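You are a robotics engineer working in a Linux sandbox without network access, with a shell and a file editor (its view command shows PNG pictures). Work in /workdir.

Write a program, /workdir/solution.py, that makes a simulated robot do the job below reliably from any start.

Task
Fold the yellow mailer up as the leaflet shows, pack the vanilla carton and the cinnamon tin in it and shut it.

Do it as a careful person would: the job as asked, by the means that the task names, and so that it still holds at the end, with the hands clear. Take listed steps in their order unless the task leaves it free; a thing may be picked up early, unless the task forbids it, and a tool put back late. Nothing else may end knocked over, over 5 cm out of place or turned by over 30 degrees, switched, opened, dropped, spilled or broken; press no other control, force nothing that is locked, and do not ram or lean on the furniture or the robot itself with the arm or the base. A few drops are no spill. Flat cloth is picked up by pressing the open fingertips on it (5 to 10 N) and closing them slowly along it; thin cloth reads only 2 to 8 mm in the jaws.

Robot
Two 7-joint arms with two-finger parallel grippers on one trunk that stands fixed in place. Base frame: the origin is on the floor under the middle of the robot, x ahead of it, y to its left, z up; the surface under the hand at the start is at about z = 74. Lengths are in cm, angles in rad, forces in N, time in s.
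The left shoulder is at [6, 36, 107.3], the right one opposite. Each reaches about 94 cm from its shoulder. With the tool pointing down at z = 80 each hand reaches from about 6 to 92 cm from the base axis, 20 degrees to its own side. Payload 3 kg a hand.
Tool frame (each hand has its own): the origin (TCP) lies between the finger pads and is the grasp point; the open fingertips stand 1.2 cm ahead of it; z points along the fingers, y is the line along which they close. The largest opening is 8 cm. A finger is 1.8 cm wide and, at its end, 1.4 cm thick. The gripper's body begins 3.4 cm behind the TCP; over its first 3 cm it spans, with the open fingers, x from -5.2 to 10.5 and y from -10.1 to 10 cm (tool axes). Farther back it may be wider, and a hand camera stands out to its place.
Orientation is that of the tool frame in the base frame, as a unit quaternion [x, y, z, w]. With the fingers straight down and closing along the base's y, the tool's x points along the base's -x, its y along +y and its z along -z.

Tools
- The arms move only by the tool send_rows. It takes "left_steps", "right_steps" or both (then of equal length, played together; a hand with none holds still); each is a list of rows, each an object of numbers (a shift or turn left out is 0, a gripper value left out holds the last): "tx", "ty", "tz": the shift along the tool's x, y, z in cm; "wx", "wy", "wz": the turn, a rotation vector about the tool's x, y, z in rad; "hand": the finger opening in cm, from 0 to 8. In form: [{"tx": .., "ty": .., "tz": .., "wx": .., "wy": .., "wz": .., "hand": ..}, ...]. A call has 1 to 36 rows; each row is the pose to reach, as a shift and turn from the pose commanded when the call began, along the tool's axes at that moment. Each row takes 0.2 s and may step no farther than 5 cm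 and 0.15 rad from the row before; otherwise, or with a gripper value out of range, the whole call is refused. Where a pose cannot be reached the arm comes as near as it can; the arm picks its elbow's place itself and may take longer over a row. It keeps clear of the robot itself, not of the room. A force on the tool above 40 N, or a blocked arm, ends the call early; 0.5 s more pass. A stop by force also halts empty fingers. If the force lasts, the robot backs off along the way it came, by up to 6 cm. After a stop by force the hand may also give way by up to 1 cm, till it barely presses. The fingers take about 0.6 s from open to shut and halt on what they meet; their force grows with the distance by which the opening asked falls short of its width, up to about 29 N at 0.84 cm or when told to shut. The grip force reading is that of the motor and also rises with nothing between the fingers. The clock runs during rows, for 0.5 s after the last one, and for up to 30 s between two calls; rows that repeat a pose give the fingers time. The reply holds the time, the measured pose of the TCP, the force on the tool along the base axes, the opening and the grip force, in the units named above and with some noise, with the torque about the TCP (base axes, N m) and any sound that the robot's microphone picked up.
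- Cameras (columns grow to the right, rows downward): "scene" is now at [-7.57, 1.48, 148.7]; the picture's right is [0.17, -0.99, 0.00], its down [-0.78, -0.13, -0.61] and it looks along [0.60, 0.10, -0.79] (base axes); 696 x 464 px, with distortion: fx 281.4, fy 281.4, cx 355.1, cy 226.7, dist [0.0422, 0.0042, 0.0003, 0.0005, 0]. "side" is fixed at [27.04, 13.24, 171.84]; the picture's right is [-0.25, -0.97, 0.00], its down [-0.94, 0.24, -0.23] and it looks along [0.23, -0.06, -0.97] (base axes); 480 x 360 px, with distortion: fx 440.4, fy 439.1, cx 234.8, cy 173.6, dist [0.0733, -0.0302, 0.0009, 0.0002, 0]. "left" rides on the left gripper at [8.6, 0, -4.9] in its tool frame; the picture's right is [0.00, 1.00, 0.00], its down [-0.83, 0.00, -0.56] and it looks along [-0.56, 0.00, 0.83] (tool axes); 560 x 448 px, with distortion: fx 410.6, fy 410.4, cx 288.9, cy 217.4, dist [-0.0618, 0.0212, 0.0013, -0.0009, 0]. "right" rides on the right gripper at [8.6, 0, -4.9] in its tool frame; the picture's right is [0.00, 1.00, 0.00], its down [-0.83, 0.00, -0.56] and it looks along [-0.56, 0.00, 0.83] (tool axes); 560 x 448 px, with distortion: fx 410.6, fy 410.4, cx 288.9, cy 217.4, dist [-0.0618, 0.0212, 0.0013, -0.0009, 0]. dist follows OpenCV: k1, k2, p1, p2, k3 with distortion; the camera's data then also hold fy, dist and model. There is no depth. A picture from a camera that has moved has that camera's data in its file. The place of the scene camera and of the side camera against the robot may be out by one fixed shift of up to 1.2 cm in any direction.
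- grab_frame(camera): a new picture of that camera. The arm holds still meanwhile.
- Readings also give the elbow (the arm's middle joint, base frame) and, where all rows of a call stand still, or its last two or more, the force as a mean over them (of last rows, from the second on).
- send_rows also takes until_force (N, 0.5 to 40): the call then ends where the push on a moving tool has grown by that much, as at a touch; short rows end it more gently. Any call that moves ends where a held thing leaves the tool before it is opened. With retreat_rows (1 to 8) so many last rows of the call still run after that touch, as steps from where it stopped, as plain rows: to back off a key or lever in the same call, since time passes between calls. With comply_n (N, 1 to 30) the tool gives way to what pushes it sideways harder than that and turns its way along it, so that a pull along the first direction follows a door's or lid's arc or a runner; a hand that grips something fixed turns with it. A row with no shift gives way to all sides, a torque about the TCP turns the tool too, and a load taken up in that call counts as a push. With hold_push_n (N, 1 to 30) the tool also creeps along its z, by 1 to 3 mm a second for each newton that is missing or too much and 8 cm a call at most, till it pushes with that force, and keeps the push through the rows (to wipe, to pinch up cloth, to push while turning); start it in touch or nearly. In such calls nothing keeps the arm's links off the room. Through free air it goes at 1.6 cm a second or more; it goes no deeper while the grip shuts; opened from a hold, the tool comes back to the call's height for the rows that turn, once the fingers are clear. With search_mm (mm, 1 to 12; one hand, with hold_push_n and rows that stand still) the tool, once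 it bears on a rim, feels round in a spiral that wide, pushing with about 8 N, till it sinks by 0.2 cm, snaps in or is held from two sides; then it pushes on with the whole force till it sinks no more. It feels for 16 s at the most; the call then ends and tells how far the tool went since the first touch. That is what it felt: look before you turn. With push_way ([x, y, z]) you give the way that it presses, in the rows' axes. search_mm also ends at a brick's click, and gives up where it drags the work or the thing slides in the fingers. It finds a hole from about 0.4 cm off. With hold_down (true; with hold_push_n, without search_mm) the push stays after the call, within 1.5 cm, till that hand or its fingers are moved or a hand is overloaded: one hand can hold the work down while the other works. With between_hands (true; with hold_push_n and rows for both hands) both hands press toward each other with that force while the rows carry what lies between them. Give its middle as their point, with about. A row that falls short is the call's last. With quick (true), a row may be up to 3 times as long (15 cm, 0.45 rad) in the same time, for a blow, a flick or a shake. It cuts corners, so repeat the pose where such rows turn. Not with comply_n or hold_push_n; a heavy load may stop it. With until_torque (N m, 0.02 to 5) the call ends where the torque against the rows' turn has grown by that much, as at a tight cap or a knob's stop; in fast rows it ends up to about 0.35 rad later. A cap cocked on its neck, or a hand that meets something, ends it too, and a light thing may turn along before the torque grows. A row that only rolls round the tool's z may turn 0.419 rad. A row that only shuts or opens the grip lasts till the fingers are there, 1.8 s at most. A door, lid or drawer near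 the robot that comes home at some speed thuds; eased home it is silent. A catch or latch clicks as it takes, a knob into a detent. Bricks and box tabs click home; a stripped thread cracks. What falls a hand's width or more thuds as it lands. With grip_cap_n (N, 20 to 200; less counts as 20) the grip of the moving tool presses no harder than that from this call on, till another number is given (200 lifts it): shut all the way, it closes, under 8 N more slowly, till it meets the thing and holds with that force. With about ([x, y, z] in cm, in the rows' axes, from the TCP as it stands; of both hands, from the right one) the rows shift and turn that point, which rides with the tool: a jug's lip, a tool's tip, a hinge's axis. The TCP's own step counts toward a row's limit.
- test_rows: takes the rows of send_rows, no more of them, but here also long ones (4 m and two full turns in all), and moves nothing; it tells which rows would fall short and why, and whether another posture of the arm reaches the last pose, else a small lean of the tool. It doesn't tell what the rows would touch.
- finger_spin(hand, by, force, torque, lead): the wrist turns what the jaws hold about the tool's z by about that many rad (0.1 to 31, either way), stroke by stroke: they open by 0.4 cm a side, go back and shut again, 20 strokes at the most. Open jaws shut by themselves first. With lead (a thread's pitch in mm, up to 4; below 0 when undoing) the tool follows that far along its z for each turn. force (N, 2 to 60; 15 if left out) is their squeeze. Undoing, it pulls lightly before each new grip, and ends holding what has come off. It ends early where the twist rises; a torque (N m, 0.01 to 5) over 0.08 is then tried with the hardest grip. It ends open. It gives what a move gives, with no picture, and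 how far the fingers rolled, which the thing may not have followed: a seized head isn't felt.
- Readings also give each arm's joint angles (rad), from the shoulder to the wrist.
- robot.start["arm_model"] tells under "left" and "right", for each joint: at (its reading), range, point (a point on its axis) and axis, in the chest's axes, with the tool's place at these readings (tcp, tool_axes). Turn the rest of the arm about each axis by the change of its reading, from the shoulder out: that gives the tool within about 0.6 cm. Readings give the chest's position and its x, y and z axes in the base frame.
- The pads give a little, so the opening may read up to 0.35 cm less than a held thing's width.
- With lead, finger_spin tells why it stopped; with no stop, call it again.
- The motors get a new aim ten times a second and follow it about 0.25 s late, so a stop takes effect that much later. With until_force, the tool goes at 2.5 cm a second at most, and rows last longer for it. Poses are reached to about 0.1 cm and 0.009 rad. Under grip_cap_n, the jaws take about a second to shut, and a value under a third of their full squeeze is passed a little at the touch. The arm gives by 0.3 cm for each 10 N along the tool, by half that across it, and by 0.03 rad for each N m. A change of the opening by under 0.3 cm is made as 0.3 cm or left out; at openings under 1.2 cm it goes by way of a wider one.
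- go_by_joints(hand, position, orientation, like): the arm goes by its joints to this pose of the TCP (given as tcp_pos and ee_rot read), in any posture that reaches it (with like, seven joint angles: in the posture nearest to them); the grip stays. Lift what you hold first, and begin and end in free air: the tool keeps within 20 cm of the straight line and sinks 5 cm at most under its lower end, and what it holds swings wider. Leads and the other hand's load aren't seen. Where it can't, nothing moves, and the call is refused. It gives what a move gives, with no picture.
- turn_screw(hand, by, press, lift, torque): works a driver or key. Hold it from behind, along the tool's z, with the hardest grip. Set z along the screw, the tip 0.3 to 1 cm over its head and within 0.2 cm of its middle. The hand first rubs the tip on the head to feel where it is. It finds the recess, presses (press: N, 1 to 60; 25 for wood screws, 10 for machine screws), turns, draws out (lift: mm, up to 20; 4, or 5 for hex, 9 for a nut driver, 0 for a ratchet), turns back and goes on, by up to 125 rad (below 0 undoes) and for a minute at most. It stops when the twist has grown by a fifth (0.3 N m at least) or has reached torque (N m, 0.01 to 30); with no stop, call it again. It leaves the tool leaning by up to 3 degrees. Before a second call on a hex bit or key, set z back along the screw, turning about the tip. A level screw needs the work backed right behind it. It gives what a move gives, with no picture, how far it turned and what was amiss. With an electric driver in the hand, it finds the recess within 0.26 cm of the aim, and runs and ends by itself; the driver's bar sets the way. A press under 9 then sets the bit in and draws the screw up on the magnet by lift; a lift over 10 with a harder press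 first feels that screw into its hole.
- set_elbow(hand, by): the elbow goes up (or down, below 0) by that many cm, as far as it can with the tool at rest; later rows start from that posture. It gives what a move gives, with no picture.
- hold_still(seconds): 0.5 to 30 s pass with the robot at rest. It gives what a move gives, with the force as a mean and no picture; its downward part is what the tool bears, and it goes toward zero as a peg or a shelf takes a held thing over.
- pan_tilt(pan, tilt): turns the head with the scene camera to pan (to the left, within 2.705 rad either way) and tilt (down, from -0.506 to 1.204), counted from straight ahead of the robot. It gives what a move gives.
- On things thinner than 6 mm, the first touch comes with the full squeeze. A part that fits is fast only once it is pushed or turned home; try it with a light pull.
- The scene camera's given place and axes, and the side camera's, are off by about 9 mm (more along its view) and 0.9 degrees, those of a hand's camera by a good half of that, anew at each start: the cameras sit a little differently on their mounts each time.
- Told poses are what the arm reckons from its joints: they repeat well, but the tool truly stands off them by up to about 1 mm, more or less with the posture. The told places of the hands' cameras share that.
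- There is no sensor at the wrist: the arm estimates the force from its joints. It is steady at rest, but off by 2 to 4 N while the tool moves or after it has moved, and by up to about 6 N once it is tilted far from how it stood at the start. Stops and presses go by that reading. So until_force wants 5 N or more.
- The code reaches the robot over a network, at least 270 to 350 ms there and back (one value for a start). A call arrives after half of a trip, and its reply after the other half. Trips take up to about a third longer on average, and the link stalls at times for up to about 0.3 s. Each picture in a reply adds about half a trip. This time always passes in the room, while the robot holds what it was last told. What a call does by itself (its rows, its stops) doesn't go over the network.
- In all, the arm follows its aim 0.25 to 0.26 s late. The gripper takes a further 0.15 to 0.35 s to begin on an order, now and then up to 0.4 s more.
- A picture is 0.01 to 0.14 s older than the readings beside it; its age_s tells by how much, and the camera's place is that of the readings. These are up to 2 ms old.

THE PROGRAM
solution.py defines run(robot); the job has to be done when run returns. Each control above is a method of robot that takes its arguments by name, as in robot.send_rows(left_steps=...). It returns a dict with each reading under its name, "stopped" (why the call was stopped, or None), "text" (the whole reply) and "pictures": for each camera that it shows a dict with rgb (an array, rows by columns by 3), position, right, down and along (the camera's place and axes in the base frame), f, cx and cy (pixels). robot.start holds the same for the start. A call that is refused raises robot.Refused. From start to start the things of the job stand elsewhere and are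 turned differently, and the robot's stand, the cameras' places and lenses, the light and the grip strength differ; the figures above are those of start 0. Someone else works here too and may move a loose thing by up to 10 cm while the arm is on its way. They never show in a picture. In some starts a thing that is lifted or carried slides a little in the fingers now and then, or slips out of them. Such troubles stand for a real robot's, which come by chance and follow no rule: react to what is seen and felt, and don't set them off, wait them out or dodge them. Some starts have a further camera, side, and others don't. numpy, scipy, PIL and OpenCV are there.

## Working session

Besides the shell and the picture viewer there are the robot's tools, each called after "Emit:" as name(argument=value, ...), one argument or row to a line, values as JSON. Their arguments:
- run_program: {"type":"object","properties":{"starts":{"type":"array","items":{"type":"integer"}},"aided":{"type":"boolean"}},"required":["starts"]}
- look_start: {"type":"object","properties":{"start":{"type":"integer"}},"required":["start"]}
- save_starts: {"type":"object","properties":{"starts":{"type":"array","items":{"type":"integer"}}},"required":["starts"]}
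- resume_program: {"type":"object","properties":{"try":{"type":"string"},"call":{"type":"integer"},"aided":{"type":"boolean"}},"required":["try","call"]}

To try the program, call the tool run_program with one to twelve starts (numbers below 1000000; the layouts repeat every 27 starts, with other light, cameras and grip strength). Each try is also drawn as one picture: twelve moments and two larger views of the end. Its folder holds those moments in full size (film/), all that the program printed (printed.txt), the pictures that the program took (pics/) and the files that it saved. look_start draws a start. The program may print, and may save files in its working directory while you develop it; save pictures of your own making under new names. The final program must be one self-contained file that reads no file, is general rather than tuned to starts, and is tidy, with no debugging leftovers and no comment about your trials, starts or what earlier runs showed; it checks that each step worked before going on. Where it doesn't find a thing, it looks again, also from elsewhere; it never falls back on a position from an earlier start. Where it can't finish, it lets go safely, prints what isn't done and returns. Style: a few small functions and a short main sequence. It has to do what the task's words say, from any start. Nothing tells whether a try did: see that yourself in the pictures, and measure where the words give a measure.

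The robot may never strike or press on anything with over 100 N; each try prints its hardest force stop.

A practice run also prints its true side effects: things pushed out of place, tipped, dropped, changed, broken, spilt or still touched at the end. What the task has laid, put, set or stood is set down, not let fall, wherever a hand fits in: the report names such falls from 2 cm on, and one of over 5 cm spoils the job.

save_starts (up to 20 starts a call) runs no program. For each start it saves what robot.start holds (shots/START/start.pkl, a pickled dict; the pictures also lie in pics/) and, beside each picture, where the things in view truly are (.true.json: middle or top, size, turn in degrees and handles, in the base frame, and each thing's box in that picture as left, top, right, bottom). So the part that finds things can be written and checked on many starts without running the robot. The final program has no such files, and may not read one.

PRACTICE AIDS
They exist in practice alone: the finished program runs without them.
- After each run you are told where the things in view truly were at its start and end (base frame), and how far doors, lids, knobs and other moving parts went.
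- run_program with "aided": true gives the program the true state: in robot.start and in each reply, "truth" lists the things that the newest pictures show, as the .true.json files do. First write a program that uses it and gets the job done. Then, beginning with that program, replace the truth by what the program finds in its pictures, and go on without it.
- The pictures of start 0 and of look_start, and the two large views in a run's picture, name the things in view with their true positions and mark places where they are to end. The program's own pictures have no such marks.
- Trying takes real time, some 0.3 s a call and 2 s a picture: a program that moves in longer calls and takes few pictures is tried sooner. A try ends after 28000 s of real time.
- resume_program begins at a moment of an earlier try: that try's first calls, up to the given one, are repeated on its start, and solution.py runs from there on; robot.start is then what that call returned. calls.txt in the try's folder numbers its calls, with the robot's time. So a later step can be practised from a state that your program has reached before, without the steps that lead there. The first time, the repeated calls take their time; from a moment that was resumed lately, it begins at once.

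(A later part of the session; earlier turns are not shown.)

```bash
cd /workdir && cat dev/base.py && cat dev/fold.py
```

```text
import re

import cv2
import numpy as np
from scipy.spatial.transform import Rotation as Rot

LEFT, RIGHT = -1, 1
NAME = {LEFT: "left", RIGHT: "right"}
TIP = 1.2
REST_POSTURE = [-1.42, 0.7, 1.48, 2.15, -0.8, 1.08, 0.47]
EDGE_POSTURE = [-0.9, 1.05, 1.85, 2.4, -1.05, 1.28, 0.05]


def sin(degrees):
    return np.sin(np.radians(degrees))


def cos(degrees):
    return np.cos(np.radians(degrees))


def unit(v):
    return np.asarray(v, float) / np.linalg.norm(v)


def turn(axis, degrees):
    return Rot.from_rotvec(unit(axis) * np.radians(degrees)).as_matrix()


def sweep(a, b, step=5.0):
    """Evenly spaced values after a, up to and including b."""
    return np.linspace(a, b, int(np.ceil(abs(b - a) / step)) + 1)[1:]


class Frame:
    """A place and a set of axes in the base frame."""

    def __init__(self, origin, axes):
        self.origin, self.axes = np.asarray(origin, float), axes

    @classmethod
    def flat(cls, x, y, z, yaw):
        return cls((x, y, z), turn((0, 0, 1), yaw))

    @property
    def yaw(self):
        return np.degrees(np.arctan2(self.axes[1, 0], self.axes[0, 0]))

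    def out(self, points):
        return np.asarray(points, float) @ self.axes.T + self.origin

    def into(self, points):
        return (np.asarray(points, float) - self.origin) @ self.axes

    def shifted(self, shift):
        return Frame(self.out(shift), self.axes)

    def turned(self, point, axis, degrees):
        spin = turn(axis, degrees)
        return Frame(self.out(point - spin @ point), self.axes @ spin)

    def pose(self, side, tip, along=(0, 0, -1), camera=(1, 0, 0), grip=None):
        """Tool pose from the fingertips' place, the fingers' way and the camera's side, mirrored for LEFT."""
        mirror = np.array([side, 1, 1])
        z = unit(mirror * along)
        x = unit(mirror * camera - z * (z @ (mirror * camera)))
        return self.out(mirror * tip - TIP * z), self.axes @ np.stack([x, np.cross(z, x), z], 1), grip


def rest_pose(side, camera=(0, -1, 0)):
    return Frame.flat(0, 0, 0, -90).pose(side, (40, 60, 96), camera=camera)


class Arms:
    """Moves the hands through lists of poses and keeps track of what they were last told."""

    def __init__(self, robot):
        self.robot, self.reply = robot, robot.start
        self.aim = {side: self.pose(side) for side in NAME}

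    def read(self, side, what):
        return np.array(self.reply[f"{NAME[side]}_{what}"], float)

    def pose(self, side):
        return self.read(side, "tcp_pos"), Rot.from_quat(self.read(side, "ee_rot")).as_matrix()

    def _dense(self, side, poses, step):
        (p0, r0), rows = self.aim[side], []
        for p, r, grip in poses:
            spin = Rot.from_matrix(r0.T @ r).as_rotvec()
            n = int(max(1, np.ceil(max(np.linalg.norm(p - p0) / step, np.linalg.norm(spin) / 0.14) - 1e-6)))
            rows += [(p0 + (p - p0) * i / n, r0 @ Rot.from_rotvec(spin * i / n).as_matrix(), grip)
                     for i in range(1, n + 1)]
            p0, r0 = p, r
        return rows

    def _row(self, side, p, r, grip):
        p0, r0 = self.aim[side]
        values = [*(r0.T @ (p - p0)), *Rot.from_matrix(r0.T @ r).as_rotvec()]
        row = dict(zip(("tx", "ty", "tz", "wx", "wy", "wz"), map(float, values)))
        return row if grip is None else dict(row, hand=float(grip))

    def move(self, ways, step=3.0, **options):
        """Plays the poses of one or both hands; returns why it was stopped, or None."""
        ways = {side: self._dense(side, poses, step) for side, poses in ways.items()}
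        count, first = max(map(len, ways.values())), 0
        ways = {side: rows + rows[-1:] * (count - len(rows)) for side, rows in ways.items()}
        while first < count:
            part = {side: rows[first:first + 36] for side, rows in ways.items()}
            steps = {NAME[side] + "_steps": [self._row(side, *row) for row in rows] for side, rows in part.items()}
            self.reply = self.robot.send_rows(**steps, **options)
            trouble = self.reply["stopped"] or ("out of reach" if "out of reach" in self.reply["text"] else None)
            for side, rows in part.items():
                self.aim[side] = self.pose(side) if trouble else rows[-1][:2]
            if trouble: print('  !', self.reply['t'], repr(trouble)[:60], [l[:200] for l in self.reply['text'].split('\n') if 'stopped' in l or 'reach' in l])  # DEV
            [print('  ~', self.reply['t'], l[:150]) for l in self.reply['text'].split('\n') if re.search('click|sound|thud|crack|heard', l)]  # DEV
            if trouble and "left the tool" in self.reply["text"]:
                done = first + int(re.search(r"in row (\d+)", self.reply["text"])[1])
                return self.move({side: rows[max(first, done - 2):] for side, rows in ways.items()}, 4.9, **options)
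            if trouble:
                return trouble
            first += 36
        return None

    def shift(self, side, by, step=3.0, **options):
        p, r = self.aim[side]
        return self.move({side: [(p + by, r, None)]}, step, **options)

    def grip(self, side, opening, **options):
        self.move({side: [(*self.aim[side], opening)] * 3}, **options)
        return float(self.read(side, "gripper_width"))

    def swing(self, side, pose, posture):
        """Goes through free air to a pose, with the arm as near to this posture as it can be."""
        self.reply = self.robot.go_by_joints(hand=NAME[side], position=pose[0].tolist(), like=posture,
                                             orientation=Rot.from_matrix(pose[1]).as_quat().tolist())
        self.aim[side] = pose[:2]

    def rest(self, *sides):
        self.move({side: [rest_pose(side)] for side in sides}, step=4.5)
        for side in sides:
            self.swing(side, rest_pose(side), REST_POSTURE)
HALF_DEPTH, HALF_WIDTH, HEIGHT, MID = 5.4, 8.83, 5.9, 0.14
EAR_X, WING_X, LID_LENGTH = 8.49, 7.69, 10.46
HOLD_X, HOLD_R, HOLD_LEAN = 6.0, 3.3, 20.0


def wall_pose(box, side, angle=90.0, floor=0.0, r=HOLD_R, grip=None, x=HOLD_X, lean=0):
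    """Pinch of the front wall, standing at `angle` to the table while the floor is raised about its back crease."""
    out = np.array([0, -cos(angle), sin(angle)])
    crease = np.array([x, HALF_DEPTH - 2 * HALF_DEPTH * cos(floor), MID + 2 * HALF_DEPTH * sin(floor)])
    return box.pose(side, crease + r * out, -cos(lean) * out - (sin(lean), 0, 0), (1, 0, 0), grip)


def pin_pose(box, y, z):
    return box.pose(RIGHT, (10.2, y, z), camera=(0, 1, 0), grip=8)


def pin(arms, box, y):
    """The right hand's open fingertips hold the blank down."""
    arms.move({RIGHT: [pin_pose(box, y, 9), pin_pose(box, y, 0.7)]})
    arms.move({RIGHT: [pin_pose(box, y, -0.1)]}, step=0.12)


def take_front_wall(arms, box):
    """The lower finger lifts the front wall, which overhangs the table, until the jaws can shut on it."""
    pitch = 60
    along, across = np.array([0, cos(pitch), -sin(pitch)]), np.array([0, sin(pitch), cos(pitch)])

    def lifting(angle, depth, gap, opening):
        rim = np.array([HOLD_X, -HALF_DEPTH - HEIGHT * cos(angle), MID + HEIGHT * sin(angle)])
        return box.pose(LEFT, rim + depth * along + (opening / 2 - gap) * across, along, (1, 0, 0), opening)
    arms.swing(LEFT, wall_pose(box.shifted((0, 0, 20)), LEFT), EDGE_POSTURE)
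    arms.move({RIGHT: [rest_pose(RIGHT, (1, 0, 0)), pin_pose(box, -2, 16)], LEFT: [lifting(0, -10, 0.7, 8)]})
    pin(arms, box, -2); DBG('pinned')
    arms.move({LEFT: [lifting(0, 0, 0.7, 8), lifting(0, 2.8, 0.5, 8)]}, step=1.5); DBG('under')
    arms.move({LEFT: [lifting(a, 2.3, np.interp(a, (0, 40), (-0.1, 0.1)), np.interp(a, (0, pitch), (8, 2))) for a in sweep(0, pitch, 4)]}); DBG('near')
    arms.move({LEFT: [lifting(pitch, HEIGHT - HOLD_R, 0.1, 2), wall_pose(box, LEFT, pitch, grip=0)]})
    arms.grip(LEFT, 0); DBG('shut')
    arms.move({RIGHT: [pin_pose(box, -2, 9)]})
    pin(arms, box, 25)
    arms.move({LEFT: [wall_pose(box, LEFT, a) for a in sweep(pitch, 90)]}); DBG('up')


def roll_back_wall(arms, box, place, most=152):
    def way(floors):
        return [wall_pose(box, LEFT, np.interp(f, (0, 60, 110, 150), (90, 100, 112, 128)), f) for f in floors]
    arms.move({LEFT: way(sweep(0, 100))}); DBG('100')
    arms.move({LEFT: way(sweep(100, most))}); DBG('most')
    arms.move({LEFT: way(sweep(most, 90))}); DBG('90')
    arms.move({RIGHT: [pin_pose(box, 25, 6), box.pose(RIGHT, (33, 22, 20), camera=(1, 1, 0)), rest_pose(RIGHT, (1, -1, 0))]})
    arms.rest(RIGHT)
    arms.move({LEFT: [wall_pose(box.shifted((0, 0, 2)), LEFT, 100, 90), wall_pose(place.shifted((0, 0, 3)), LEFT, 45, 55)]}); DBG('air')
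    arms.move({LEFT: [wall_pose(place, LEFT, np.interp(f, (0, 45), (80, 45)), f) for f in sweep(50, 0)] +
                     [wall_pose(place, LEFT, a) for a in sweep(80, 90)]}); DBG('down')


def fold_ear(arms, box, side, back):
    """Sweeps an ear round its crease with a finger from the side, until it lies almost flat on its wall."""
    pitch, way = 19, -1 if back else 1
    opening = 0 if back else 6

    def finger(u, v, z=4.0):
        middle = v + 1.4 if back else v - opening / 2
        return box.pose(side, (EAR_X + u, way * (middle - HALF_DEPTH), z), (-cos(pitch), 0, -sin(pitch)), (0, 0, 1), opening)
    behind, end = (-5.6, -0.6) if back else (-3.0, 1.1)
    arms.move({side: [finger(9, behind, 9), finger(7, behind), finger(3.2, behind)]}); DBG('ear0')
    arms.move({side: [finger(3.0, -2), finger(1.5, 1.3 if back else 2)]}, step=1); DBG('ear1')
    arms.move({side: [finger(-3.0, 1.3 if back else 2), finger(-3.2, end)]}, step=1); DBG('ear2')
    arms.move({side: [finger(-3.0, 1.5), finger(2, 1.5), finger(7, 1.5)]}, step=1); DBG('ear3')


def side_pose(box, side, y=-8.0, z=14.0, grip=6):
    return box.pose(side, (24, y, z), (-cos(25), 0, -sin(25)), (0, 0, 1), grip)


def hand_over(arms, box, side, hold):
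    """The hand of this side takes the front wall, and the other lets go."""
    over = dict(hold, r=9)
    arms.move({side: [wall_pose(box.shifted((10 * side, -3, 8)), side, grip=3, **over),
                      wall_pose(box, side, **over), wall_pose(box, side, **hold)]}, step=2)
    arms.grip(side, 0); DBG('both')
    arms.grip(-side, 3)
    p, r = arms.aim[-side]
    arms.move({-side: [(p + (0, 0, 6), r, None), (p + box.axes @ (-10 * side, -3, 14), r, None)]})
    arms.rest(-side); DBG('handed')


def tip_outer_wall(arms, box, side, hold, most=55):
    """Rolls the box onto this side's outer wall and back, which leaves that wall raised."""
    crease = np.array([side * HALF_WIDTH, 0, MID])
    way = lambda angles: [wall_pose(box.turned(crease, (0, side, 0), a), -side, **hold) for a in angles]
    arms.move({-side: way(sweep(0, most))}); DBG('tipped')
    arms.move({-side: way(sweep(most, 0))}); DBG('back')


def raise_outer_wall(arms, box, side):
    """Closed fingers go under the tipped side wall and push it up, which leaves it standing at a slant."""
    def finger(r, angle, pitch=35):
        tip = (HALF_WIDTH + r * cos(angle), -1, 0.5 + r * sin(angle))
        return box.pose(side, tip, (-cos(pitch), 0, -sin(pitch)), (0, 0, 1), 0)
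    way = [finger(np.interp(a, (5, 40, 65, 85), (11, 9.5, 8, 5)), a, np.interp(a, (65, 85), (35, 20))) for a in sweep(0, 85)]
    arms.move({side: [side_pose(box, side, -1, grip=0), finger(16, 12), finger(14.5, 4)]}, step=2)
    arms.move({side: way}); DBG('raised')
    arms.move({side: [finger(9, 35, 20), finger(16, 25), side_pose(box, side, -1, 16, 0)]}); DBG('slant')


def roll_inner_wall(arms, box, side):
    """One finger keeps the outer wall upright while the other rolls the inner wall over and down to its slots."""
    def clamp(x, z, tilt, opening, y=-0.6):
        middle = (x - opening / 2 * cos(tilt), y, z + opening / 2 * sin(tilt))
        return box.pose(side, middle, (-sin(tilt), 0, -cos(tilt)), (0, -1, 0), opening)
    arms.move({side: [clamp(28, 14, 50, 0), clamp(24, 6, 50, 0), clamp(19, 5.5, 50, 0)]}); DBG('behind')
    arms.move({side: [clamp(14.5, 5.0, 52, 6), clamp(9.2, 5.0, 52, 6)]}, step=1); DBG('45')
    arms.move({side: [clamp(9.1, 4.8, t, np.interp(t, (20, 52), (4.5, 6))) for t in sweep(52, 20)]}); DBG('90')
    arms.move({side: [clamp(9.1, 2.6, 0, 4.3)]}, step=1); DBG('135')
    arms.move({side: [clamp(9.35, 2.9, -10, 4.3)] + [clamp(9.35, 2.7, -10, w) for w in sweep(4.3, 1.35, 0.3)] +
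                     [clamp(9.35, 2.7, -10, 1.35)] * 3}); DBG('170')
    arms.move({side: [clamp(9.2, 2.6, -6, 0.95), clamp(9.1, 2.5, -3, 0.95)] + [clamp(9, 2.4, 0, 0.95)] * 5}); DBG('180')
    arms.move({side: [clamp(9, 1.2, 0, 0.95)] * 2}, step=0.15); DBG('pressed')
    arms.grip(side, 3)
    arms.move({side: [clamp(10, 9, 0, 3), clamp(20, 16, 0, 3)]})
    arms.rest(side); DBG('out')


def fold_ears(arms, box, side, front=True, back=True, angle=90):
    arms.move({side: [side_pose(box, side)]})
    if front:
        fold_ear(arms, box.shifted((0, -4 * cos(angle), 0)), side, False)
    if back:
        fold_ear(arms, box, side, True)
    arms.move({side: [side_pose(box, side, 0)]})
    arms.rest(side)


def trap_back_wall(arms, box, side, hold, angle=93.3, slack=0.3):
    """This side's hand pushes the back wall upright, and the holder's body comes down on the far back ear."""
    finger = lambda x, y, z=4.7: box.pose(side, (x, y + 5.4, z), (-cos(19), 0, -sin(19)), (0, 0, 1), 8)
    arms.move({side: [side_pose(box, side, 8, grip=8), finger(18, 10, 9), finger(12, 10), finger(7.3, 10)]}); DBG('behind')
    arms.move({side: [finger(7.3, HALF_DEPTH + MID + slack)]}, step=0.7); DBG('pushed')
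    arms.move({-side: [wall_pose(box.shifted((0, 0, np.interp(a, (90, angle), (0, -0.4)))), -side, **dict(hold, angle=a))
                       for a in sweep(hold["angle"], angle, 1)]}); DBG('trapped')
    arms.move({side: [finger(7.3, 8), finger(14, 8), finger(20, 8, 10), side_pose(box, side, 0, 16)]}); DBG('left')
```

```bash
cd /workdir && cat dev/dbg.py && cat dev/mk.sh && tail -20 runs/037_start22/calls.txt && tail -60 solution.py
```

```text
import pickle
ARMS=None; QUIET=(); LAST={}
def DBG(tag,cam='side'):
    if tag in QUIET: return
    r=ARMS.robot.grab_frame(camera=cam); T=r['truth']; T=T if isinstance(T,list) else T['things']; q=ARMS.reply
    m=[t for t in T if t['name']=='yellow mailer']; a={''.join(w[0] for w in t['name'].split()[2:]):round(t['now']) for t in T if 'now' in t and 'mailer' in t['name']}
    ch=' '.join(f'{k}={v}' for k,v in sorted(a.items()) if abs(v-LAST.get(k,0))>1); LAST.update({k:v for k,v in a.items() if abs(v-LAST.get(k,0))>1})
    f=lambda h:'%s %s'%(np.round(q[h+'_contact_force']).astype(int).tolist(),q[h+'_gripper_width'])
    print(tag,*([m[0]['centre'],m[0]['yaw'],m[0]['tilt']] if m else []),ch,'L',f('left'),'R',f('right'))
def SHOT(name,cam):
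    r=ARMS.robot.grab_frame(camera=cam); p=r['pictures'][cam]; p['truth']=r.get('truth'); pickle.dump(p,open(name+'.pkl','wb'))
def TRUTH(name,cam='scene'):
    T=ARMS.robot.grab_frame(camera=cam)['truth']; T=T if isinstance(T,list) else T['things']
    return [t for t in T if t['name']==name][0]
def PARK(side,name,to):
    t=TRUTH(name,'side'); print(t['centre'],t['yaw']); yaw=(t['yaw']+90)%180-90
    g=lambda x,y,z,yaw,grip=None:Frame.flat(x,y,74,yaw).pose(RIGHT,(0,0,z),camera=(1,0,0),grip=grip)
    x,y=t['centre'][:2]; ARMS.move({side:[g(x,y,12,yaw,7),g(x,y,0.4,yaw)]}); print(ARMS.grip(side,0,grip_cap_n=20))
    ARMS.move({side:[g(x,y,6,yaw),g(*to,6,0),g(*to,0.4,0)]}); ARMS.grip(side,7,grip_cap_n=200); ARMS.move({side:[g(*to,15,0)]})
def ANG(tag,*keys):
    a={}
    for cam in ('side','scene'):
        T=ARMS.robot.grab_frame(camera=cam)['truth']; T=T if isinstance(T,list) else T['things']
        a.update({''.join(w[0] for w in t['name'].split()[2:]):t['now'] for t in T if 'now' in t and 'mailer' in t['name']})
        if all(k in a for k in keys): break
    print(tag,*[f'{k}={a.get(k)}' for k in keys],np.round(ARMS.read(LEFT,'contact_force')),np.round(ARMS.read(RIGHT,'contact_force')))
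cd /workdir; cat dev/base.py dev/fold.py dev/dbg.py - > solution.py
150 330.8 s send_rows
151 334.3 s send_rows
152 336.6 s send_rows
153 337.0 s grab_frame
154 338.6 s send_rows
155 339.0 s grab_frame
156 343.0 s send_rows
157 344.5 s send_rows
158 344.9 s grab_frame
159 346.7 s send_rows
160 348.5 s send_rows
161 348.8 s grab_frame
162 351.7 s send_rows
163 352.1 s grab_frame
164 354.5 s send_rows
165 357.1 s send_rows
166 360.0 s send_rows
167 362.1 s go_by_joints
168 362.5 s grab_frame
169 363.1 s grab_frame
    arms.move({side: [clamp(10, 9, 0, 3), clamp(20, 16, 0, 3)]})
    arms.rest(side); DBG('out')


def fold_ears(arms, box, side, front=True, back=True, angle=90):
    arms.move({side: [side_pose(box, side)]})
    if front:
        fold_ear(arms, box.shifted((0, -4 * cos(angle), 0)), side, False)
    if back:
        fold_ear(arms, box, side, True)
    arms.move({side: [side_pose(box, side, 0)]})
    arms.rest(side)


def trap_back_wall(arms, box, side, hold, angle=93.3, slack=0.3):
    """This side's hand pushes the back wall upright, and the holder's body comes down on the far back ear."""
    finger = lambda x, y, z=4.7: box.pose(side, (x, y + 5.4, z), (-cos(19), 0, -sin(19)), (0, 0, 1), 8)
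    arms.move({side: [side_pose(box, side, 8, grip=8), finger(18, 10, 9), finger(12, 10), finger(7.3, 10)]}); DBG('behind')
    arms.move({side: [finger(7.3, HALF_DEPTH + MID + slack)]}, step=0.7); DBG('pushed')
    arms.move({-side: [wall_pose(box.shifted((0, 0, np.interp(a, (90, angle), (0, -0.4)))), -side, **dict(hold, angle=a))
                       for a in sweep(hold["angle"], angle, 1)]}); DBG('trapped')
    arms.move({side: [finger(7.3, 8), finger(14, 8), finger(20, 8, 10), side_pose(box, side, 0, 16)]}); DBG('left')
import pickle
ARMS=None; QUIET=(); LAST={}
def DBG(tag,cam='side'):
    if tag in QUIET: return
    r=ARMS.robot.grab_frame(camera=cam); T=r['truth']; T=T if isinstance(T,list) else T['things']; q=ARMS.reply
    m=[t for t in T if t['name']=='yellow mailer']; a={''.join(w[0] for w in t['name'].split()[2:]):round(t['now']) for t in T if 'now' in t and 'mailer' in t['name']}
    ch=' '.join(f'{k}={v}' for k,v in sorted(a.items()) if abs(v-LAST.get(k,0))>1); LAST.update({k:v for k,v in a.items() if abs(v-LAST.get(k,0))>1})
    f=lambda h:'%s %s'%(np.round(q[h+'_contact_force']).astype(int).tolist(),q[h+'_gripper_width'])
    print(tag,*([m[0]['centre'],m[0]['yaw'],m[0]['tilt']] if m else []),ch,'L',f('left'),'R',f('right'))
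def SHOT(name,cam):
    r=ARMS.robot.grab_frame(camera=cam); p=r['pictures'][cam]; p['truth']=r.get('truth'); pickle.dump(p,open(name+'.pkl','wb'))
def TRUTH(name,cam='scene'):
    T=ARMS.robot.grab_frame(camera=cam)['truth']; T=T if isinstance(T,list) else T['things']
    return [t for t in T if t['name']==name][0]
def PARK(side,name,to):
    t=TRUTH(name,'side'); print(t['centre'],t['yaw']); yaw=(t['yaw']+90)%180-90
    g=lambda x,y,z,yaw,grip=None:Frame.flat(x,y,74,yaw).pose(RIGHT,(0,0,z),camera=(1,0,0),grip=grip)
    x,y=t['centre'][:2]; ARMS.move({side:[g(x,y,12,yaw,7),g(x,y,0.4,yaw)]}); print(ARMS.grip(side,0,grip_cap_n=20))
    ARMS.move({side:[g(x,y,6,yaw),g(*to,6,0),g(*to,0.4,0)]}); ARMS.grip(side,7,grip_cap_n=200); ARMS.move({side:[g(*to,15,0)]})
def ANG(tag,*keys):
    a={}
    for cam in ('side','scene'):
        T=ARMS.robot.grab_frame(camera=cam)['truth']; T=T if isinstance(T,list) else T['things']
        a.update({''.join(w[0] for w in t['name'].split()[2:]):t['now'] for t in T if 'now' in t and 'mailer' in t['name']})
        if all(k in a for k in keys): break
    print(tag,*[f'{k}={a.get(k)}' for k in keys],np.round(ARMS.read(LEFT,'contact_force')),np.round(ARMS.read(RIGHT,'contact_force')))
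def run(robot):
    global ARMS,QUIET
    ARMS=arms=Arms(robot); pl=Frame.flat(52,-2,74,-90); QUIET=('pushed','behind','ear0','ear1','both','slant','left','45')
    hold=dict(angle=85,x=7.4,r=1.4,lean=8); K=('fw','bw','low','lwt','liw')
    arms.move({RIGHT:[pl.pose(RIGHT,(20,-1,16),camera=(0,-1,0))]}); arms.rest(RIGHT)
    arms.move({LEFT:[wall_pose(pl,LEFT,**dict(hold,angle=90))]*2}); DBG('eased')
    hold=dict(lean=20,x=5.5)
    hand_over(arms,pl,RIGHT,hold)
    fold_ears(arms,pl,LEFT,back=False)
    tip_outer_wall(arms,pl,LEFT,hold)
    raise_outer_wall(arms,pl,LEFT)
    roll_inner_wall(arms,pl,LEFT); ANG('done',*K)
```

```bash
cd /workdir && ls v | head -80; ls runs/037_start22 runs/037_start22/film; cat shots/22/pics/*side*.true.json 2>/dev/null | head -c 3000; ls shots/22
```

```text
a.png
blank.png
hand.png
leaf.png
m_scene0.png
m_scene1.png
m_side0.png
m_side1.png
rect.png
s.png
runs/037_start22:
calls.txt
film
film.png
pics
printed.txt
solution.py

runs/037_start22/film:
00_238s.png
01_252s.png
02_252s.png
03_265s.png
04_280s.png
05_295s.png
06_295s.png
07_313s.png
08_331s.png
09_348s.png
10_348s.png
11_363s.png
{"time_s": 0.0, "things": [{"name": "yellow mailer", "centre": [51.7, -6.1, 74.1], "size": [17.6, 10.8, 0.3], "yaw": -86.0, "tilt": 0, "foot_top_z": [74.0, 74.3], "box": [192, 174, 280, 256]}, {"name": "vanilla carton", "centre": [58.1, 21.1, 74.8], "size": [8.5, 3.0, 1.7], "yaw": 19.0, "tilt": 0, "foot_top_z": [74.0, 75.7], "box": [161, 109, 183, 137]}, {"name": "yellow mailer inside", "top": [52.1, -6.1, 74.3], "size": [13.2, 8.1], "yaw": -86.0}, {"name": "cinnamon tin", "centre": [72.9, -24.5, 74.8], "size": [6.2, 4.2, 1.7], "yaw": -99.0, "tilt": 0, "foot_top_z": [74.0, 75.7], "box": [348, 186, 373, 209]}, {"name": "yellow mailer left inner wall",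 "centre": [50.4, 12.2, 74.1], "handles": [[50.3, 14.3, 74.1]], "moves": "turns", "axis": [1.0, 0.07, 0.0], "pivot": [50.6, 9.3, 74.1], "now": 0.0, "shut_open": [90.0, 0.0], "box": [155, 144, 201, 189]}, {"name": "yellow mailer left wall top", "centre": [50.7, 9.0, 74.1], "moves": "turns", "axis": [1.0, 0.07, 0.0], "pivot": [50.7, 8.6, 74.1], "now": 0.0, "shut_open": [90.0, 0.0], "box": [173, 158, 203, 191]}, {"name": "yellow mailer right inner wall", "centre": [52.9, -24.4, 74.1], "handles": [[53.0, -26.5, 74.1]], "moves": "turns", "axis": [-1.0, -0.07, 0.0], "pivot": [52.7, -21.5, 74.1], "now": 0.0, "shut_open": [90.0, 0.0]}, {"name": "yellow mailer left back ear", "centre": [59.1, 5.3, 74.1], "handles": [[58.6, 7.1, 74.1]], "moves": "turns", "axis": [1.0, 0.07, 0.0], "pivot": [59.5, 3.0, 74.1], "now": 0.0, "shut_open": [90.0, 0.0], "box": [209, 149, 238, 173]}, {"name": "yellow mailer right wall top", "centre": [52.7, -21.1, 74.1], "moves": "turns", "axis": [-1.0, -0.07, 0.0], "pivot": [52.6, -20.8, 74.1], "now": 0.0, "shut_open": [90.0, 0.0]}, {"name": "yellow mailer left outer wall", "centre": [50.9, 5.7, 74.1], "moves": "turns", "axis": [1.0, 0.07, 0.0], "pivot": [51.1, 2.7, 74.1], "now": -0.0, "shut_open": [90.0, 0.0], "box": [173, 158, 222, 207]}, {"name": "yellow mailer right back ear", "centre": [60.6, -16.4, 74.1], "handles": [[60.3, -18.2, 74.1]], "moves": "turns", "axis": [-1.0, -0.07, 0.0], "pivot": [60.6, -14.0, 74.1], "now": 0.0, "shut_open": [90.0, 0.0], "box": [279, 201, 303, 226]}, {"name": "yellow mailer right outer wall", "centre": [52.4, -17.9, 74.1], "moves": "turns", "axis": [-1.0, -0.07, 0.0], "pivot": [52.2, -14.9, 74.1], "now": -0.0, "shut_open": [90.0, 0.0], "box": [251, 221, 288, 275]}, {"name": "yellow mailer left lid wing", "centre": [67.6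, 4.9, 74.1], "handles": [[68.5, 7.0, 74.1]], "moves": "turns", "axis": [1.0, 0.07, 0.0], "pivot": [67.5, 2.7, 74.1], "now": 0.0, "shut_open": [90.0, 0.0], "box": [236, 123, 266, 157]}, {"name": "yellow mailer right lid wing", "centre": [68.9, -14.8, 74.1], "handles": [[70.1, -16.8, 74.1]], "moves": "turns", "axis": [-1.0, -0.07, 0.0], "pivot": [68.5, -12.7, 74.1], "now": 0.0, "shut_open": [90.0, 0.0], "box": [292, 168, 328, 201]}, {"name": "yellow mailer left front ear", "centre": [42.7, 4.2, 74.1], "handles": [[43.0, 6.1, 74.1]], "movpics
start.pkl
```

```bash
cd /workdir && cat dev/sim.py | head -220
```

```text
"""My own rough model of the mailer and two floating hands, for designing motions."""
import numpy as np, mujoco, cv2, pickle, sys
from scipy.spatial import ConvexHull
from scipy.spatial.transform import Rotation as Rot
sys.path.insert(0,'/workdir/dev'); import kin
T=0.14
def mir(P,sx,sy=1): return [(x*sx,y*sy) for x,y in P]
def rectp(x0,x1,y0,y1): return [(x0,y0),(x1,y0),(x1,y1),(x0,y1)]
EAR=[(8.5,5.72),(13.2,5.72),(13.5,6.0),(13.5,9.8),(11,11.1),(8.5,11.15)]
WING=[(7.7,11.5),(8.6,11.7),(10,12.5),(11.5,14),(12.4,15.3),(12.8,16.5),(12.8,19.3),(7.7,21.25)]
TUCK=[(-7.3,21.78),(7.3,21.78),(7.3,25),(6.7,26.4),(5.3,27),(-5.3,27),(-6.7,26.4),(-7.3,25)]
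PAN={'floor':(None,None,None,rectp(-8.82,8.82,-5.39,5.39),0),
 'front wall':('floor',(0,-5.4),(-1,0,0),rectp(-8.48,8.48,-11.3,-5.41),17),
 'back wall':('floor',(0,5.4),(1,0,0),rectp(-8.48,8.48,5.41,11.3),17),
 'lid':('back wall',(0,11.31),(1,0,0),rectp(-7.68,7.68,11.32,21.76),15.4),
 'tuck flap':('lid',(0,21.77),(1,0,0),TUCK,14.6)}
for n,s in (('left',-1),('right',1)):
    ax=(0,-s,0)
    PAN[n+' front ear']=('front wall',(8.49*s,0),ax,mir(EAR,s,-1),5.4)
    PAN[n+' back ear']=('back wall',(8.49*s,0),ax,mir(EAR,s),5.4)
    PAN[n+' lid wing']=('lid',(7.69*s,0),ax,mir(WING,s),9.8)
    PAN[n+' outer wall']=('floor',(8.83*s,0),ax,mir(rectp(8.84,14.72,-5.55,5.55),s),11)
    PAN[n+' wall top']=(n+' outer wall',(14.734*s,0),ax,mir(rectp(14.74,15.4,-5.15,5.15),s),10.3)
    PAN[n+' inner wall']=(n+' wall top',(15.413*s,0),ax,mir([(15.42,-5.1),(21.15,-4.9),(21.15,4.9),(15.42,5.1)],s),10.2)
def box(x0,x1,y0,y1,z0,z1): return [(x,y,z) for x in (x0,x1) for y in (y0,y1) for z in (z0,z1)]
def ring(r,z0,z1,cx=0): return [(cx+r*np.cos(a),r*np.sin(a),z) for a in np.arange(12)*np.pi/6 for z in (z0,z1)]
HAND={'body':box(-1.5,1.5,-9.3,9.3,-3.6,-3.7)+box(-2.8,2.8,-10.2,10.2,-6,-11),'bb':box(-5.2,-2.8,-1.8,1.8,-4.8,-8.8),
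 'cam':[(x,y,z) for x,z in ((7.3,-6.2),(9.3,-4.7),(10.9,-7),(9,-8.5)) for y in (-1.8,1.8)],
 'arm':[(x,y,z) for x,z in ((3,-8.4),(3,-9.4),(8.3,-7.5),(8,-6.6)) for y in (-.6,.6)],'wrist':ring(4.5,-11.5,-24)}
FING={'pad':box(-.9,.9,0,1.4,-.6,1.2),'sl':box(-1,1,.05,1.4,-.6,-.61)+box(-1.05,1.05,1.2,2.65,-2.6,-3.7)}
def fmt(v): return ' '.join('%g'%x for x in np.ravel(v))
class Sim:
    class Refused(Exception): pass
    def __init__(s,x=44.9,y=-6.1,yaw=-90,edge=38.5,mu=0.55,K=0.0118,items=(),rev=45):
        s.rev=np.radians(rev); s.meshes={}
        def geom(n,V,extra):
            V=s.meshes[n]=np.array(V,float)/100
            if len(V)==8 and all(len(set(V[:,k].round(6)))==2 for k in range(3)): return f'<geom name="{n}" type="box" pos="{fmt(V.mean(0))}" size="{fmt(np.ptp(V,axis=0)/2)}" {extra}/>'
            return f'<geom name="{n}" type="mesh" mesh="{n}" {extra}/>'
        def body(n):
            par,piv,ax,P,L=PAN[n]; V=[(a,b,z) for a,b in P for z in (-T,T)]
            j='<freejoint name="free"/>' if par is None else f'<joint name="{n}" pos="{piv[0]/100} {piv[1]/100} 0" axis="{fmt(ax)}" stiffness="{K*L}" damping="{K*L*0.02}" armature="2e-5" range="-30 178"/>'
            pos='' if par else f'pos="{x/100} {y/100} {(74+T)/100}" euler="0 0 {yaw}"'
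            return f'<body name="{n}" {pos}>{j}'+geom(n,V,f'density="160" friction="{mu}"')+''.join(body(c) for c in PAN if PAN[c][0]==n)+'</body>'
        w=body('floor')+geom('table',box(edge,edge+60,-70,45,70,74),f'friction="{mu}"'); act=eq=''
        for n,(a,b,c),p,yw,m in items:
            w+=f'<body name="{n}" pos="{p[0]/100} {p[1]/100} {(74+c/2)/100}" euler="0 0 {yw}"><freejoint/>'+geom(n,box(-a/2,a/2,-b/2,b/2,-c/2,c/2),f'mass="{m}" friction="{mu}"')+'</body>'
        for h,hy in (('left',.35),('right',-.35)):
            w+=f'<body name="{h}m" mocap="true" pos="0.55 {hy} 1.05" quat="0 0 1 0"><site name="{h}m"/></body><body name="{h}" pos="0.55 {hy} 1.05" quat="0 0 1 0" gravcomp="1"><freejoint/><site name="{h}"/><inertial pos="0 0 0" mass="1" diaginertia=".01 .01 .01"/>'
            w+=''.join(geom(h+':'+n,V,'friction=".5"') for n,V in HAND.items())
            for f,sg in (('p',1),('n',-1)):
                w+=f'<body name="{h}{f}" gravcomp="1"><joint name="{h}{f}" type="slide" axis="0 {sg} 0" range="-.002 .041" damping="60"/><inertial pos="0 0 0" mass=".1" diaginertia="1e-4 1e-4 1e-4"/>'
                w+=''.join(geom(h+':'+n+f,np.array(V)*[1,sg,1],f'friction="{1.0 if n=="pad" else .5}" condim="4"') for n,V in FING.items())+'</body>'
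                act+=f'<position name="{h}{f}" joint="{h}{f}" kp="7000" forcerange="-29 29"/>'
            w+='</body>'; eq+=f'<joint joint1="{h}p" joint2="{h}n" solref=".003 1"/>'
            for i,(k,d) in enumerate(((6600,160),(6600,160),(3300,115),(33,1.1),(33,1.1),(33,1.1))):
                act+=f'<position name="{h}{i}" site="{h}" refsite="{h}m" gear="{fmt(np.eye(6)[i])}" kp="{k}" kv="{d}"/>'
        assets=''.join(f'<mesh name="{n}" vertex="{fmt(V)}" inertia="convex"/>' for n,V in s.meshes.items())
        ex=''.join(f'<exclude body1="floor" body2="{n} inner wall"/><exclude body1="{n} outer wall" body2="{n} inner wall"/>' for n in ('left','right'))
        s.m=mujoco.MjModel.from_xml_string(f'<mujoco><option timestep=".001" integrator="implicitfast" cone="elliptic" impratio="10" noslip_iterations="3"><flag multiccd="enable"/></option><default><geom solref=".003 1" solimp=".98 .995 .0005"/></default><asset>{assets}</asset><worldbody>{w}</worldbody><contact>{ex}</contact><equality>{eq}</equality><actuator>{act}</actuator></mujoco>')
        s.d=mujoco.MjData(s.m); s.H=[n for n in PAN if n!='floor']; s.ix=np.array([s.m.joint(n).qposadr[0] for n in s.H])
        s.g={'left':8.,'right':8.}; s.gt=dict(s.g); s.items=[i[0] for i in items]; s.hits={}; s.frames=[]; s.locked=set(); s.q={h:None for h in s.g}; s.film=0; s.check=True; s.margin={}
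        s.faces={}
        for n,V in s.meshes.items():
            hl=ConvexHull(V); F={}
            for e,sx in zip(hl.equations,hl.simplices): F.setdefault(tuple(e.round(4)),set()).update(sx)
            s.faces[n]=[]
            for e,ids in F.items():
                P=V[list(ids)]; nn=np.array(e[:3]); c=P.mean(0); u=P[0]-c; v=np.cross(nn,u)
                s.faces[n].append((P[np.argsort(np.arctan2((P-c)@v,(P-c)@u))],nn))
        for h in s.g:
            for f in 'pn': s.d.joint(h+f).qpos=0.04
        s.run(0.1); s.start=s.reply()
    def set(s,**kw):
        for k,v in kw.items():
            for i,n in enumerate(s.H):
                if ''.join(w[0] for w in n.split())==k: s.d.qpos[s.ix[i]]=s.m.qpos_spring[s.ix[i]]=np.radians(v)
        s.run(0.5); s.start=s.reply()
    def save(s,f): pickle.dump((s.d.qpos.copy(),s.m.qpos_spring.copy(),s.d.mocap_pos.copy(),s.d.mocap_quat.copy(),s.g,s.gt,s.locked,s.q),open(f,'wb'))
    def load(s,f):
        s.d.qpos[:],s.m.qpos_spring[:],s.d.mocap_pos[:],s.d.mocap_quat[:],s.g,s.gt,s.locked,s.q=pickle.load(open(f,'rb')); s.d.qvel[:]=0; s.run(0.1); s.start=s.reply()
    def mid(s,h): return s.m.body(h+'m').mocapid[0]
    def aim(s,h): i=s.mid(h); return s.d.mocap_pos[i]*100,Rot.from_quat(np.roll(s.d.mocap_quat[i],-1)).as_matrix()
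    def setaim(s,h,p,R): i=s.mid(h); s.d.mocap_pos[i]=p/100; s.d.mocap_quat[i]=np.roll(Rot.from_matrix(R).as_quat(),1)
    def force(s,h):
        F=np.zeros(3); f=np.zeros(6)
        for i in range(s.d.ncon):
            c=s.d.contact[i]; a,b=s.m.geom(c.geom1).name,s.m.geom(c.geom2).name
            if a.startswith(h+':')==b.startswith(h+':'): continue
            mujoco.mj_contactForce(s.m,s.d,i,f); F+=(c.frame.reshape(3,3).T@f[:3])*(1 if b.startswith(h+':') else -1)
            k=(a,b) if a.startswith(h+':') else (b,a); s.hits[k]=max(s.hits.get(k,0),f[0])
        return F
    physics=True
    def tick(s):
        if not s.physics: return
        for h in s.g:
            s.g[h]+=np.clip(s.gt[h]-s.g[h],-.13,.13)
            for f in 'pn': s.d.actuator(h+f).ctrl=s.g[h]/200 if s.g[h]>0.01 else -0.004
        q=s.d.qpos[s.ix]; r=s.m.qpos_spring[s.ix]
        r=np.minimum(np.maximum(r,0.6*(q-0.175)),np.maximum(q+np.minimum(s.rev,0.175+np.abs(r)*0.667),0.6*(q+0.175)))
        for n in ('left','right'):
            i=[s.H.index(n+k) for k in (' outer wall',' wall top',' inner wall')]; a=np.cumsum(q[i])
            x=8.83+5.9*np.cos(a[0])+.68*np.cos(a[1])+5.8*np.cos(a[2]); z=5.9*np.sin(a[0])+.68*np.sin(a[1])+5.8*np.sin(a[2])
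            if 7.95<x<9 and z<.6 and a[2]>4: s.locked.add(n)
            if n in s.locked: r[i]=np.pi/2; s.m.jnt_stiffness[[s.m.joint(s.H[k]).id for k in i]]=2
        s.m.qpos_spring[s.ix]=r
        mujoco.mj_step(s.m,s.d,10)
    def run(s,t):
        for _ in range(int(t*100)): s.tick()
    def reach(s,h,p,R,like=None):
        if not s.check: return
        if like is not None: s.q[h]=np.array(like)
        if s.q[h] is None: s.q[h]=np.array([0,-.1,0,2.2,0,1,0.])
        q,e,mg=kin.ik(h,p,R,s.q[h],it=30); s.q[h]=q; lo,hi=np.array(kin.MODEL[h]['range']).T
        if e>0.01: s.margin[h+' UNREACH']=p.round(1).tolist()
        s.margin[h]=min(s.margin.get(h,(9,)),(round(float(mg),2),int(np.minimum(q-lo,hi-q).argmin()+1)))
    def send_rows(s,left_steps=None,right_steps=None,until_force=None,**kw):
        W={h:r for h,r in (('left',left_steps),('right',right_steps)) if r}; st={h:s.aim(h) for h in W}; stop=None; F0={h:s.force(h) for h in W}
        for i in range(len(next(iter(W.values())))):
            seg={}
            for h,rows in W.items():
                r=rows[i]; p0,R0=st[h]; a,A=s.aim(h)
                p=p0+R0@[r.get(k,0) for k in ('tx','ty','tz')]; R=R0@Rot.from_rotvec([r.get(k,0) for k in ('wx','wy','wz')]).as_matrix()
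                seg[h]=(a,p-a,A,Rot.from_matrix(A.T@R).as_rotvec()); s.reach(h,p,R)
                assert np.linalg.norm(p-a)<5.01 and np.linalg.norm(seg[h][3])<0.42
                if 'hand' in r: s.gt[h]=r['hand']
            for k in range(1,21) if s.physics else (20,):
                for h,(a,dp,A,v) in seg.items(): s.setaim(h,a+dp*k/20,A@Rot.from_rotvec(v*k/20).as_matrix())
                s.tick()
                if k%5==0:
                    for h in s.g:
                        F=s.force(h)
                        if np.linalg.norm(F)>45 or (until_force and h in W and np.linalg.norm(F-F0[h])>until_force): stop='force %s %.0f row %d'%(h,np.linalg.norm(F),i)
                if stop: break
            if stop:
                for h in W: s.setaim(h,s.d.body(h).xpos*100,s.d.body(h).xmat.reshape(3,3))
                break
            if s.film and i%s.film==s.film-1: s.snap()
        s.run(0.5); return s.reply(stop)
    def go_by_joints(s,hand,position,orientation,**kw):
        p=np.array(position); R=Rot.from_quat(orientation).as_matrix(); s.setaim(hand,p,R); s.reach(hand,p,R,kw.get('like'))
        a=s.m.jnt_qposadr[s.m.body(hand).jntadr[0]]; s.d.qpos[a:a+7]=np.r_[p/100,np.roll(orientation,1)]; s.run(0.2); return s.reply()
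    def hold_still(s,seconds): s.run(min(1,seconds)); return s.reply()
    def grab_frame(s,camera): return dict(truth=s.truth(),pictures={camera:{}})
    def truth(s):
        b=s.d.body('floor'); R=b.xmat.reshape(3,3)
        t=[dict(name='yellow mailer',centre=(b.xpos*100).round(2).tolist(),yaw=round(float(np.degrees(np.arctan2(R[1,0],R[0,0]))),1),tilt=round(float(np.degrees(np.arccos(min(1,R[2,2]))))))]
        for n in s.items:
            b=s.d.body(n); R=b.xmat.reshape(3,3); t.append(dict(name=n,centre=(b.xpos*100).round(2).tolist(),yaw=round(float(np.degrees(np.arctan2(R[1,0],R[0,0]))),1)))
        return t+[dict(name='yellow mailer '+n,now=round(float(np.degrees(s.d.qpos[i])),1)) for n,i in zip(s.H,s.ix)]
    def reply(s,stop=None):
        r=dict(t=round(s.d.time,1),stopped=stop,text='stopped '+stop if stop else 't:',truth=s.truth())
        for h in s.g:
            b=s.d.body(h); r[h+'_tcp_pos']=(b.xpos*100).tolist(); r[h+'_ee_rot']=np.roll(b.xquat,-1).tolist()
            if not s.physics: p,R=s.aim(h); r[h+'_tcp_pos']=p; r[h+'_ee_rot']=Rot.from_matrix(R).as_quat()
            r[h+'_contact_force']=s.force(h).round(1).tolist(); r[h+'_gripper_width']=round(float(s.d.joint(h+'p').qpos[0]+s.d.joint(h+'n').qpos[0])*100,2)
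        return r
    def report(s):
        print('      hits',{a[0]+a[a.index(':'):]+'>'+(b if ':' in b else ''.join(w[0] for w in b.split())):round(float(v)) for (a,b),v in s.hits.items()},s.margin); s.hits={}; s.margin={}
    views=((30,25),)
    def render(s,az,el,size=(380,320),scale=7.5,at=(0,2,7)):
        b=s.d.body('floor'); R=b.xmat.reshape(3,3); yaw=np.arctan2(R[1,0],R[0,0]); Z=Rot.from_rotvec([0,0,yaw]).as_matrix()
        c=np.r_[b.xpos[:2]*100,74]+Z@at; az=np.radians(az); el=np.radians(el)
        to=Z@[np.sin(az)*np.cos(el),-np.cos(az)*np.cos(el),np.sin(el)]; rt=Z@[np.cos(az),np.sin(az),0]; up=np.cross(to,rt); C=np.stack([rt,-up,to])
        W,H=size; im=np.full((H,W,3),255,np.uint8); zb=np.full((H,W),-1e9); U,V=np.meshgrid(np.arange(W),np.arange(H))
        for n,F in s.faces.items():
            b=s.d.body(s.m.geom(n).bodyid[0]); R=C@b.xmat.reshape(3,3); o=C@(b.xpos*100-c)
            col=np.array((40,200,250) if n in PAN else (200,215,230) if n=='table' else (250,170,140) if n.startswith('left:') else (150,230,150) if n.startswith('right:') else (60,60,220))
            for P,nn in F:
                nn=R@nn
                if nn[2]<0.01: continue
                Q=(P*100@R.T+o)*scale+[W/2,H/2,0]; mk=np.zeros((H,W),np.uint8); pts=np.round(Q[:,:2]*16).astype(np.int32)
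                cv2.fillConvexPoly(mk,pts,1,shift=4); cv2.polylines(mk,[pts],True,2,shift=4); k=mk>0
                z=np.clip(Q[0,2]-(nn[0]*(U[k]-Q[0,0])+nn[1]*(V[k]-Q[0,1]))/nn[2],Q[:,2].min(),Q[:,2].max()); ok=z>zb[k]
                ii=(V[k][ok],U[k][ok]); zb[ii]=z[ok]; im[ii]=np.where((mk[ii]==2)[:,None],col*0.3,col*(0.6+0.4*abs(nn@[.3,-.6,.74])))
        return im
    def snap(s,tag=''):
        for v in s.views:
            im=s.render(*v); cv2.putText(im,'%s %.1f'%(tag,s.d.time),(3,14),0,0.45,(0,0,0),1); s.frames.append(im)
    def sheet(s,f='/workdir/v/s.png',cols=4):
        F=s.frames+[s.frames[0]*0+255]*(-len(s.frames)%cols); cv2.imwrite(f,np.vstack([np.hstack(F[i:i+cols]) for i in range(0,len(F),cols)])); s.frames=[]
```

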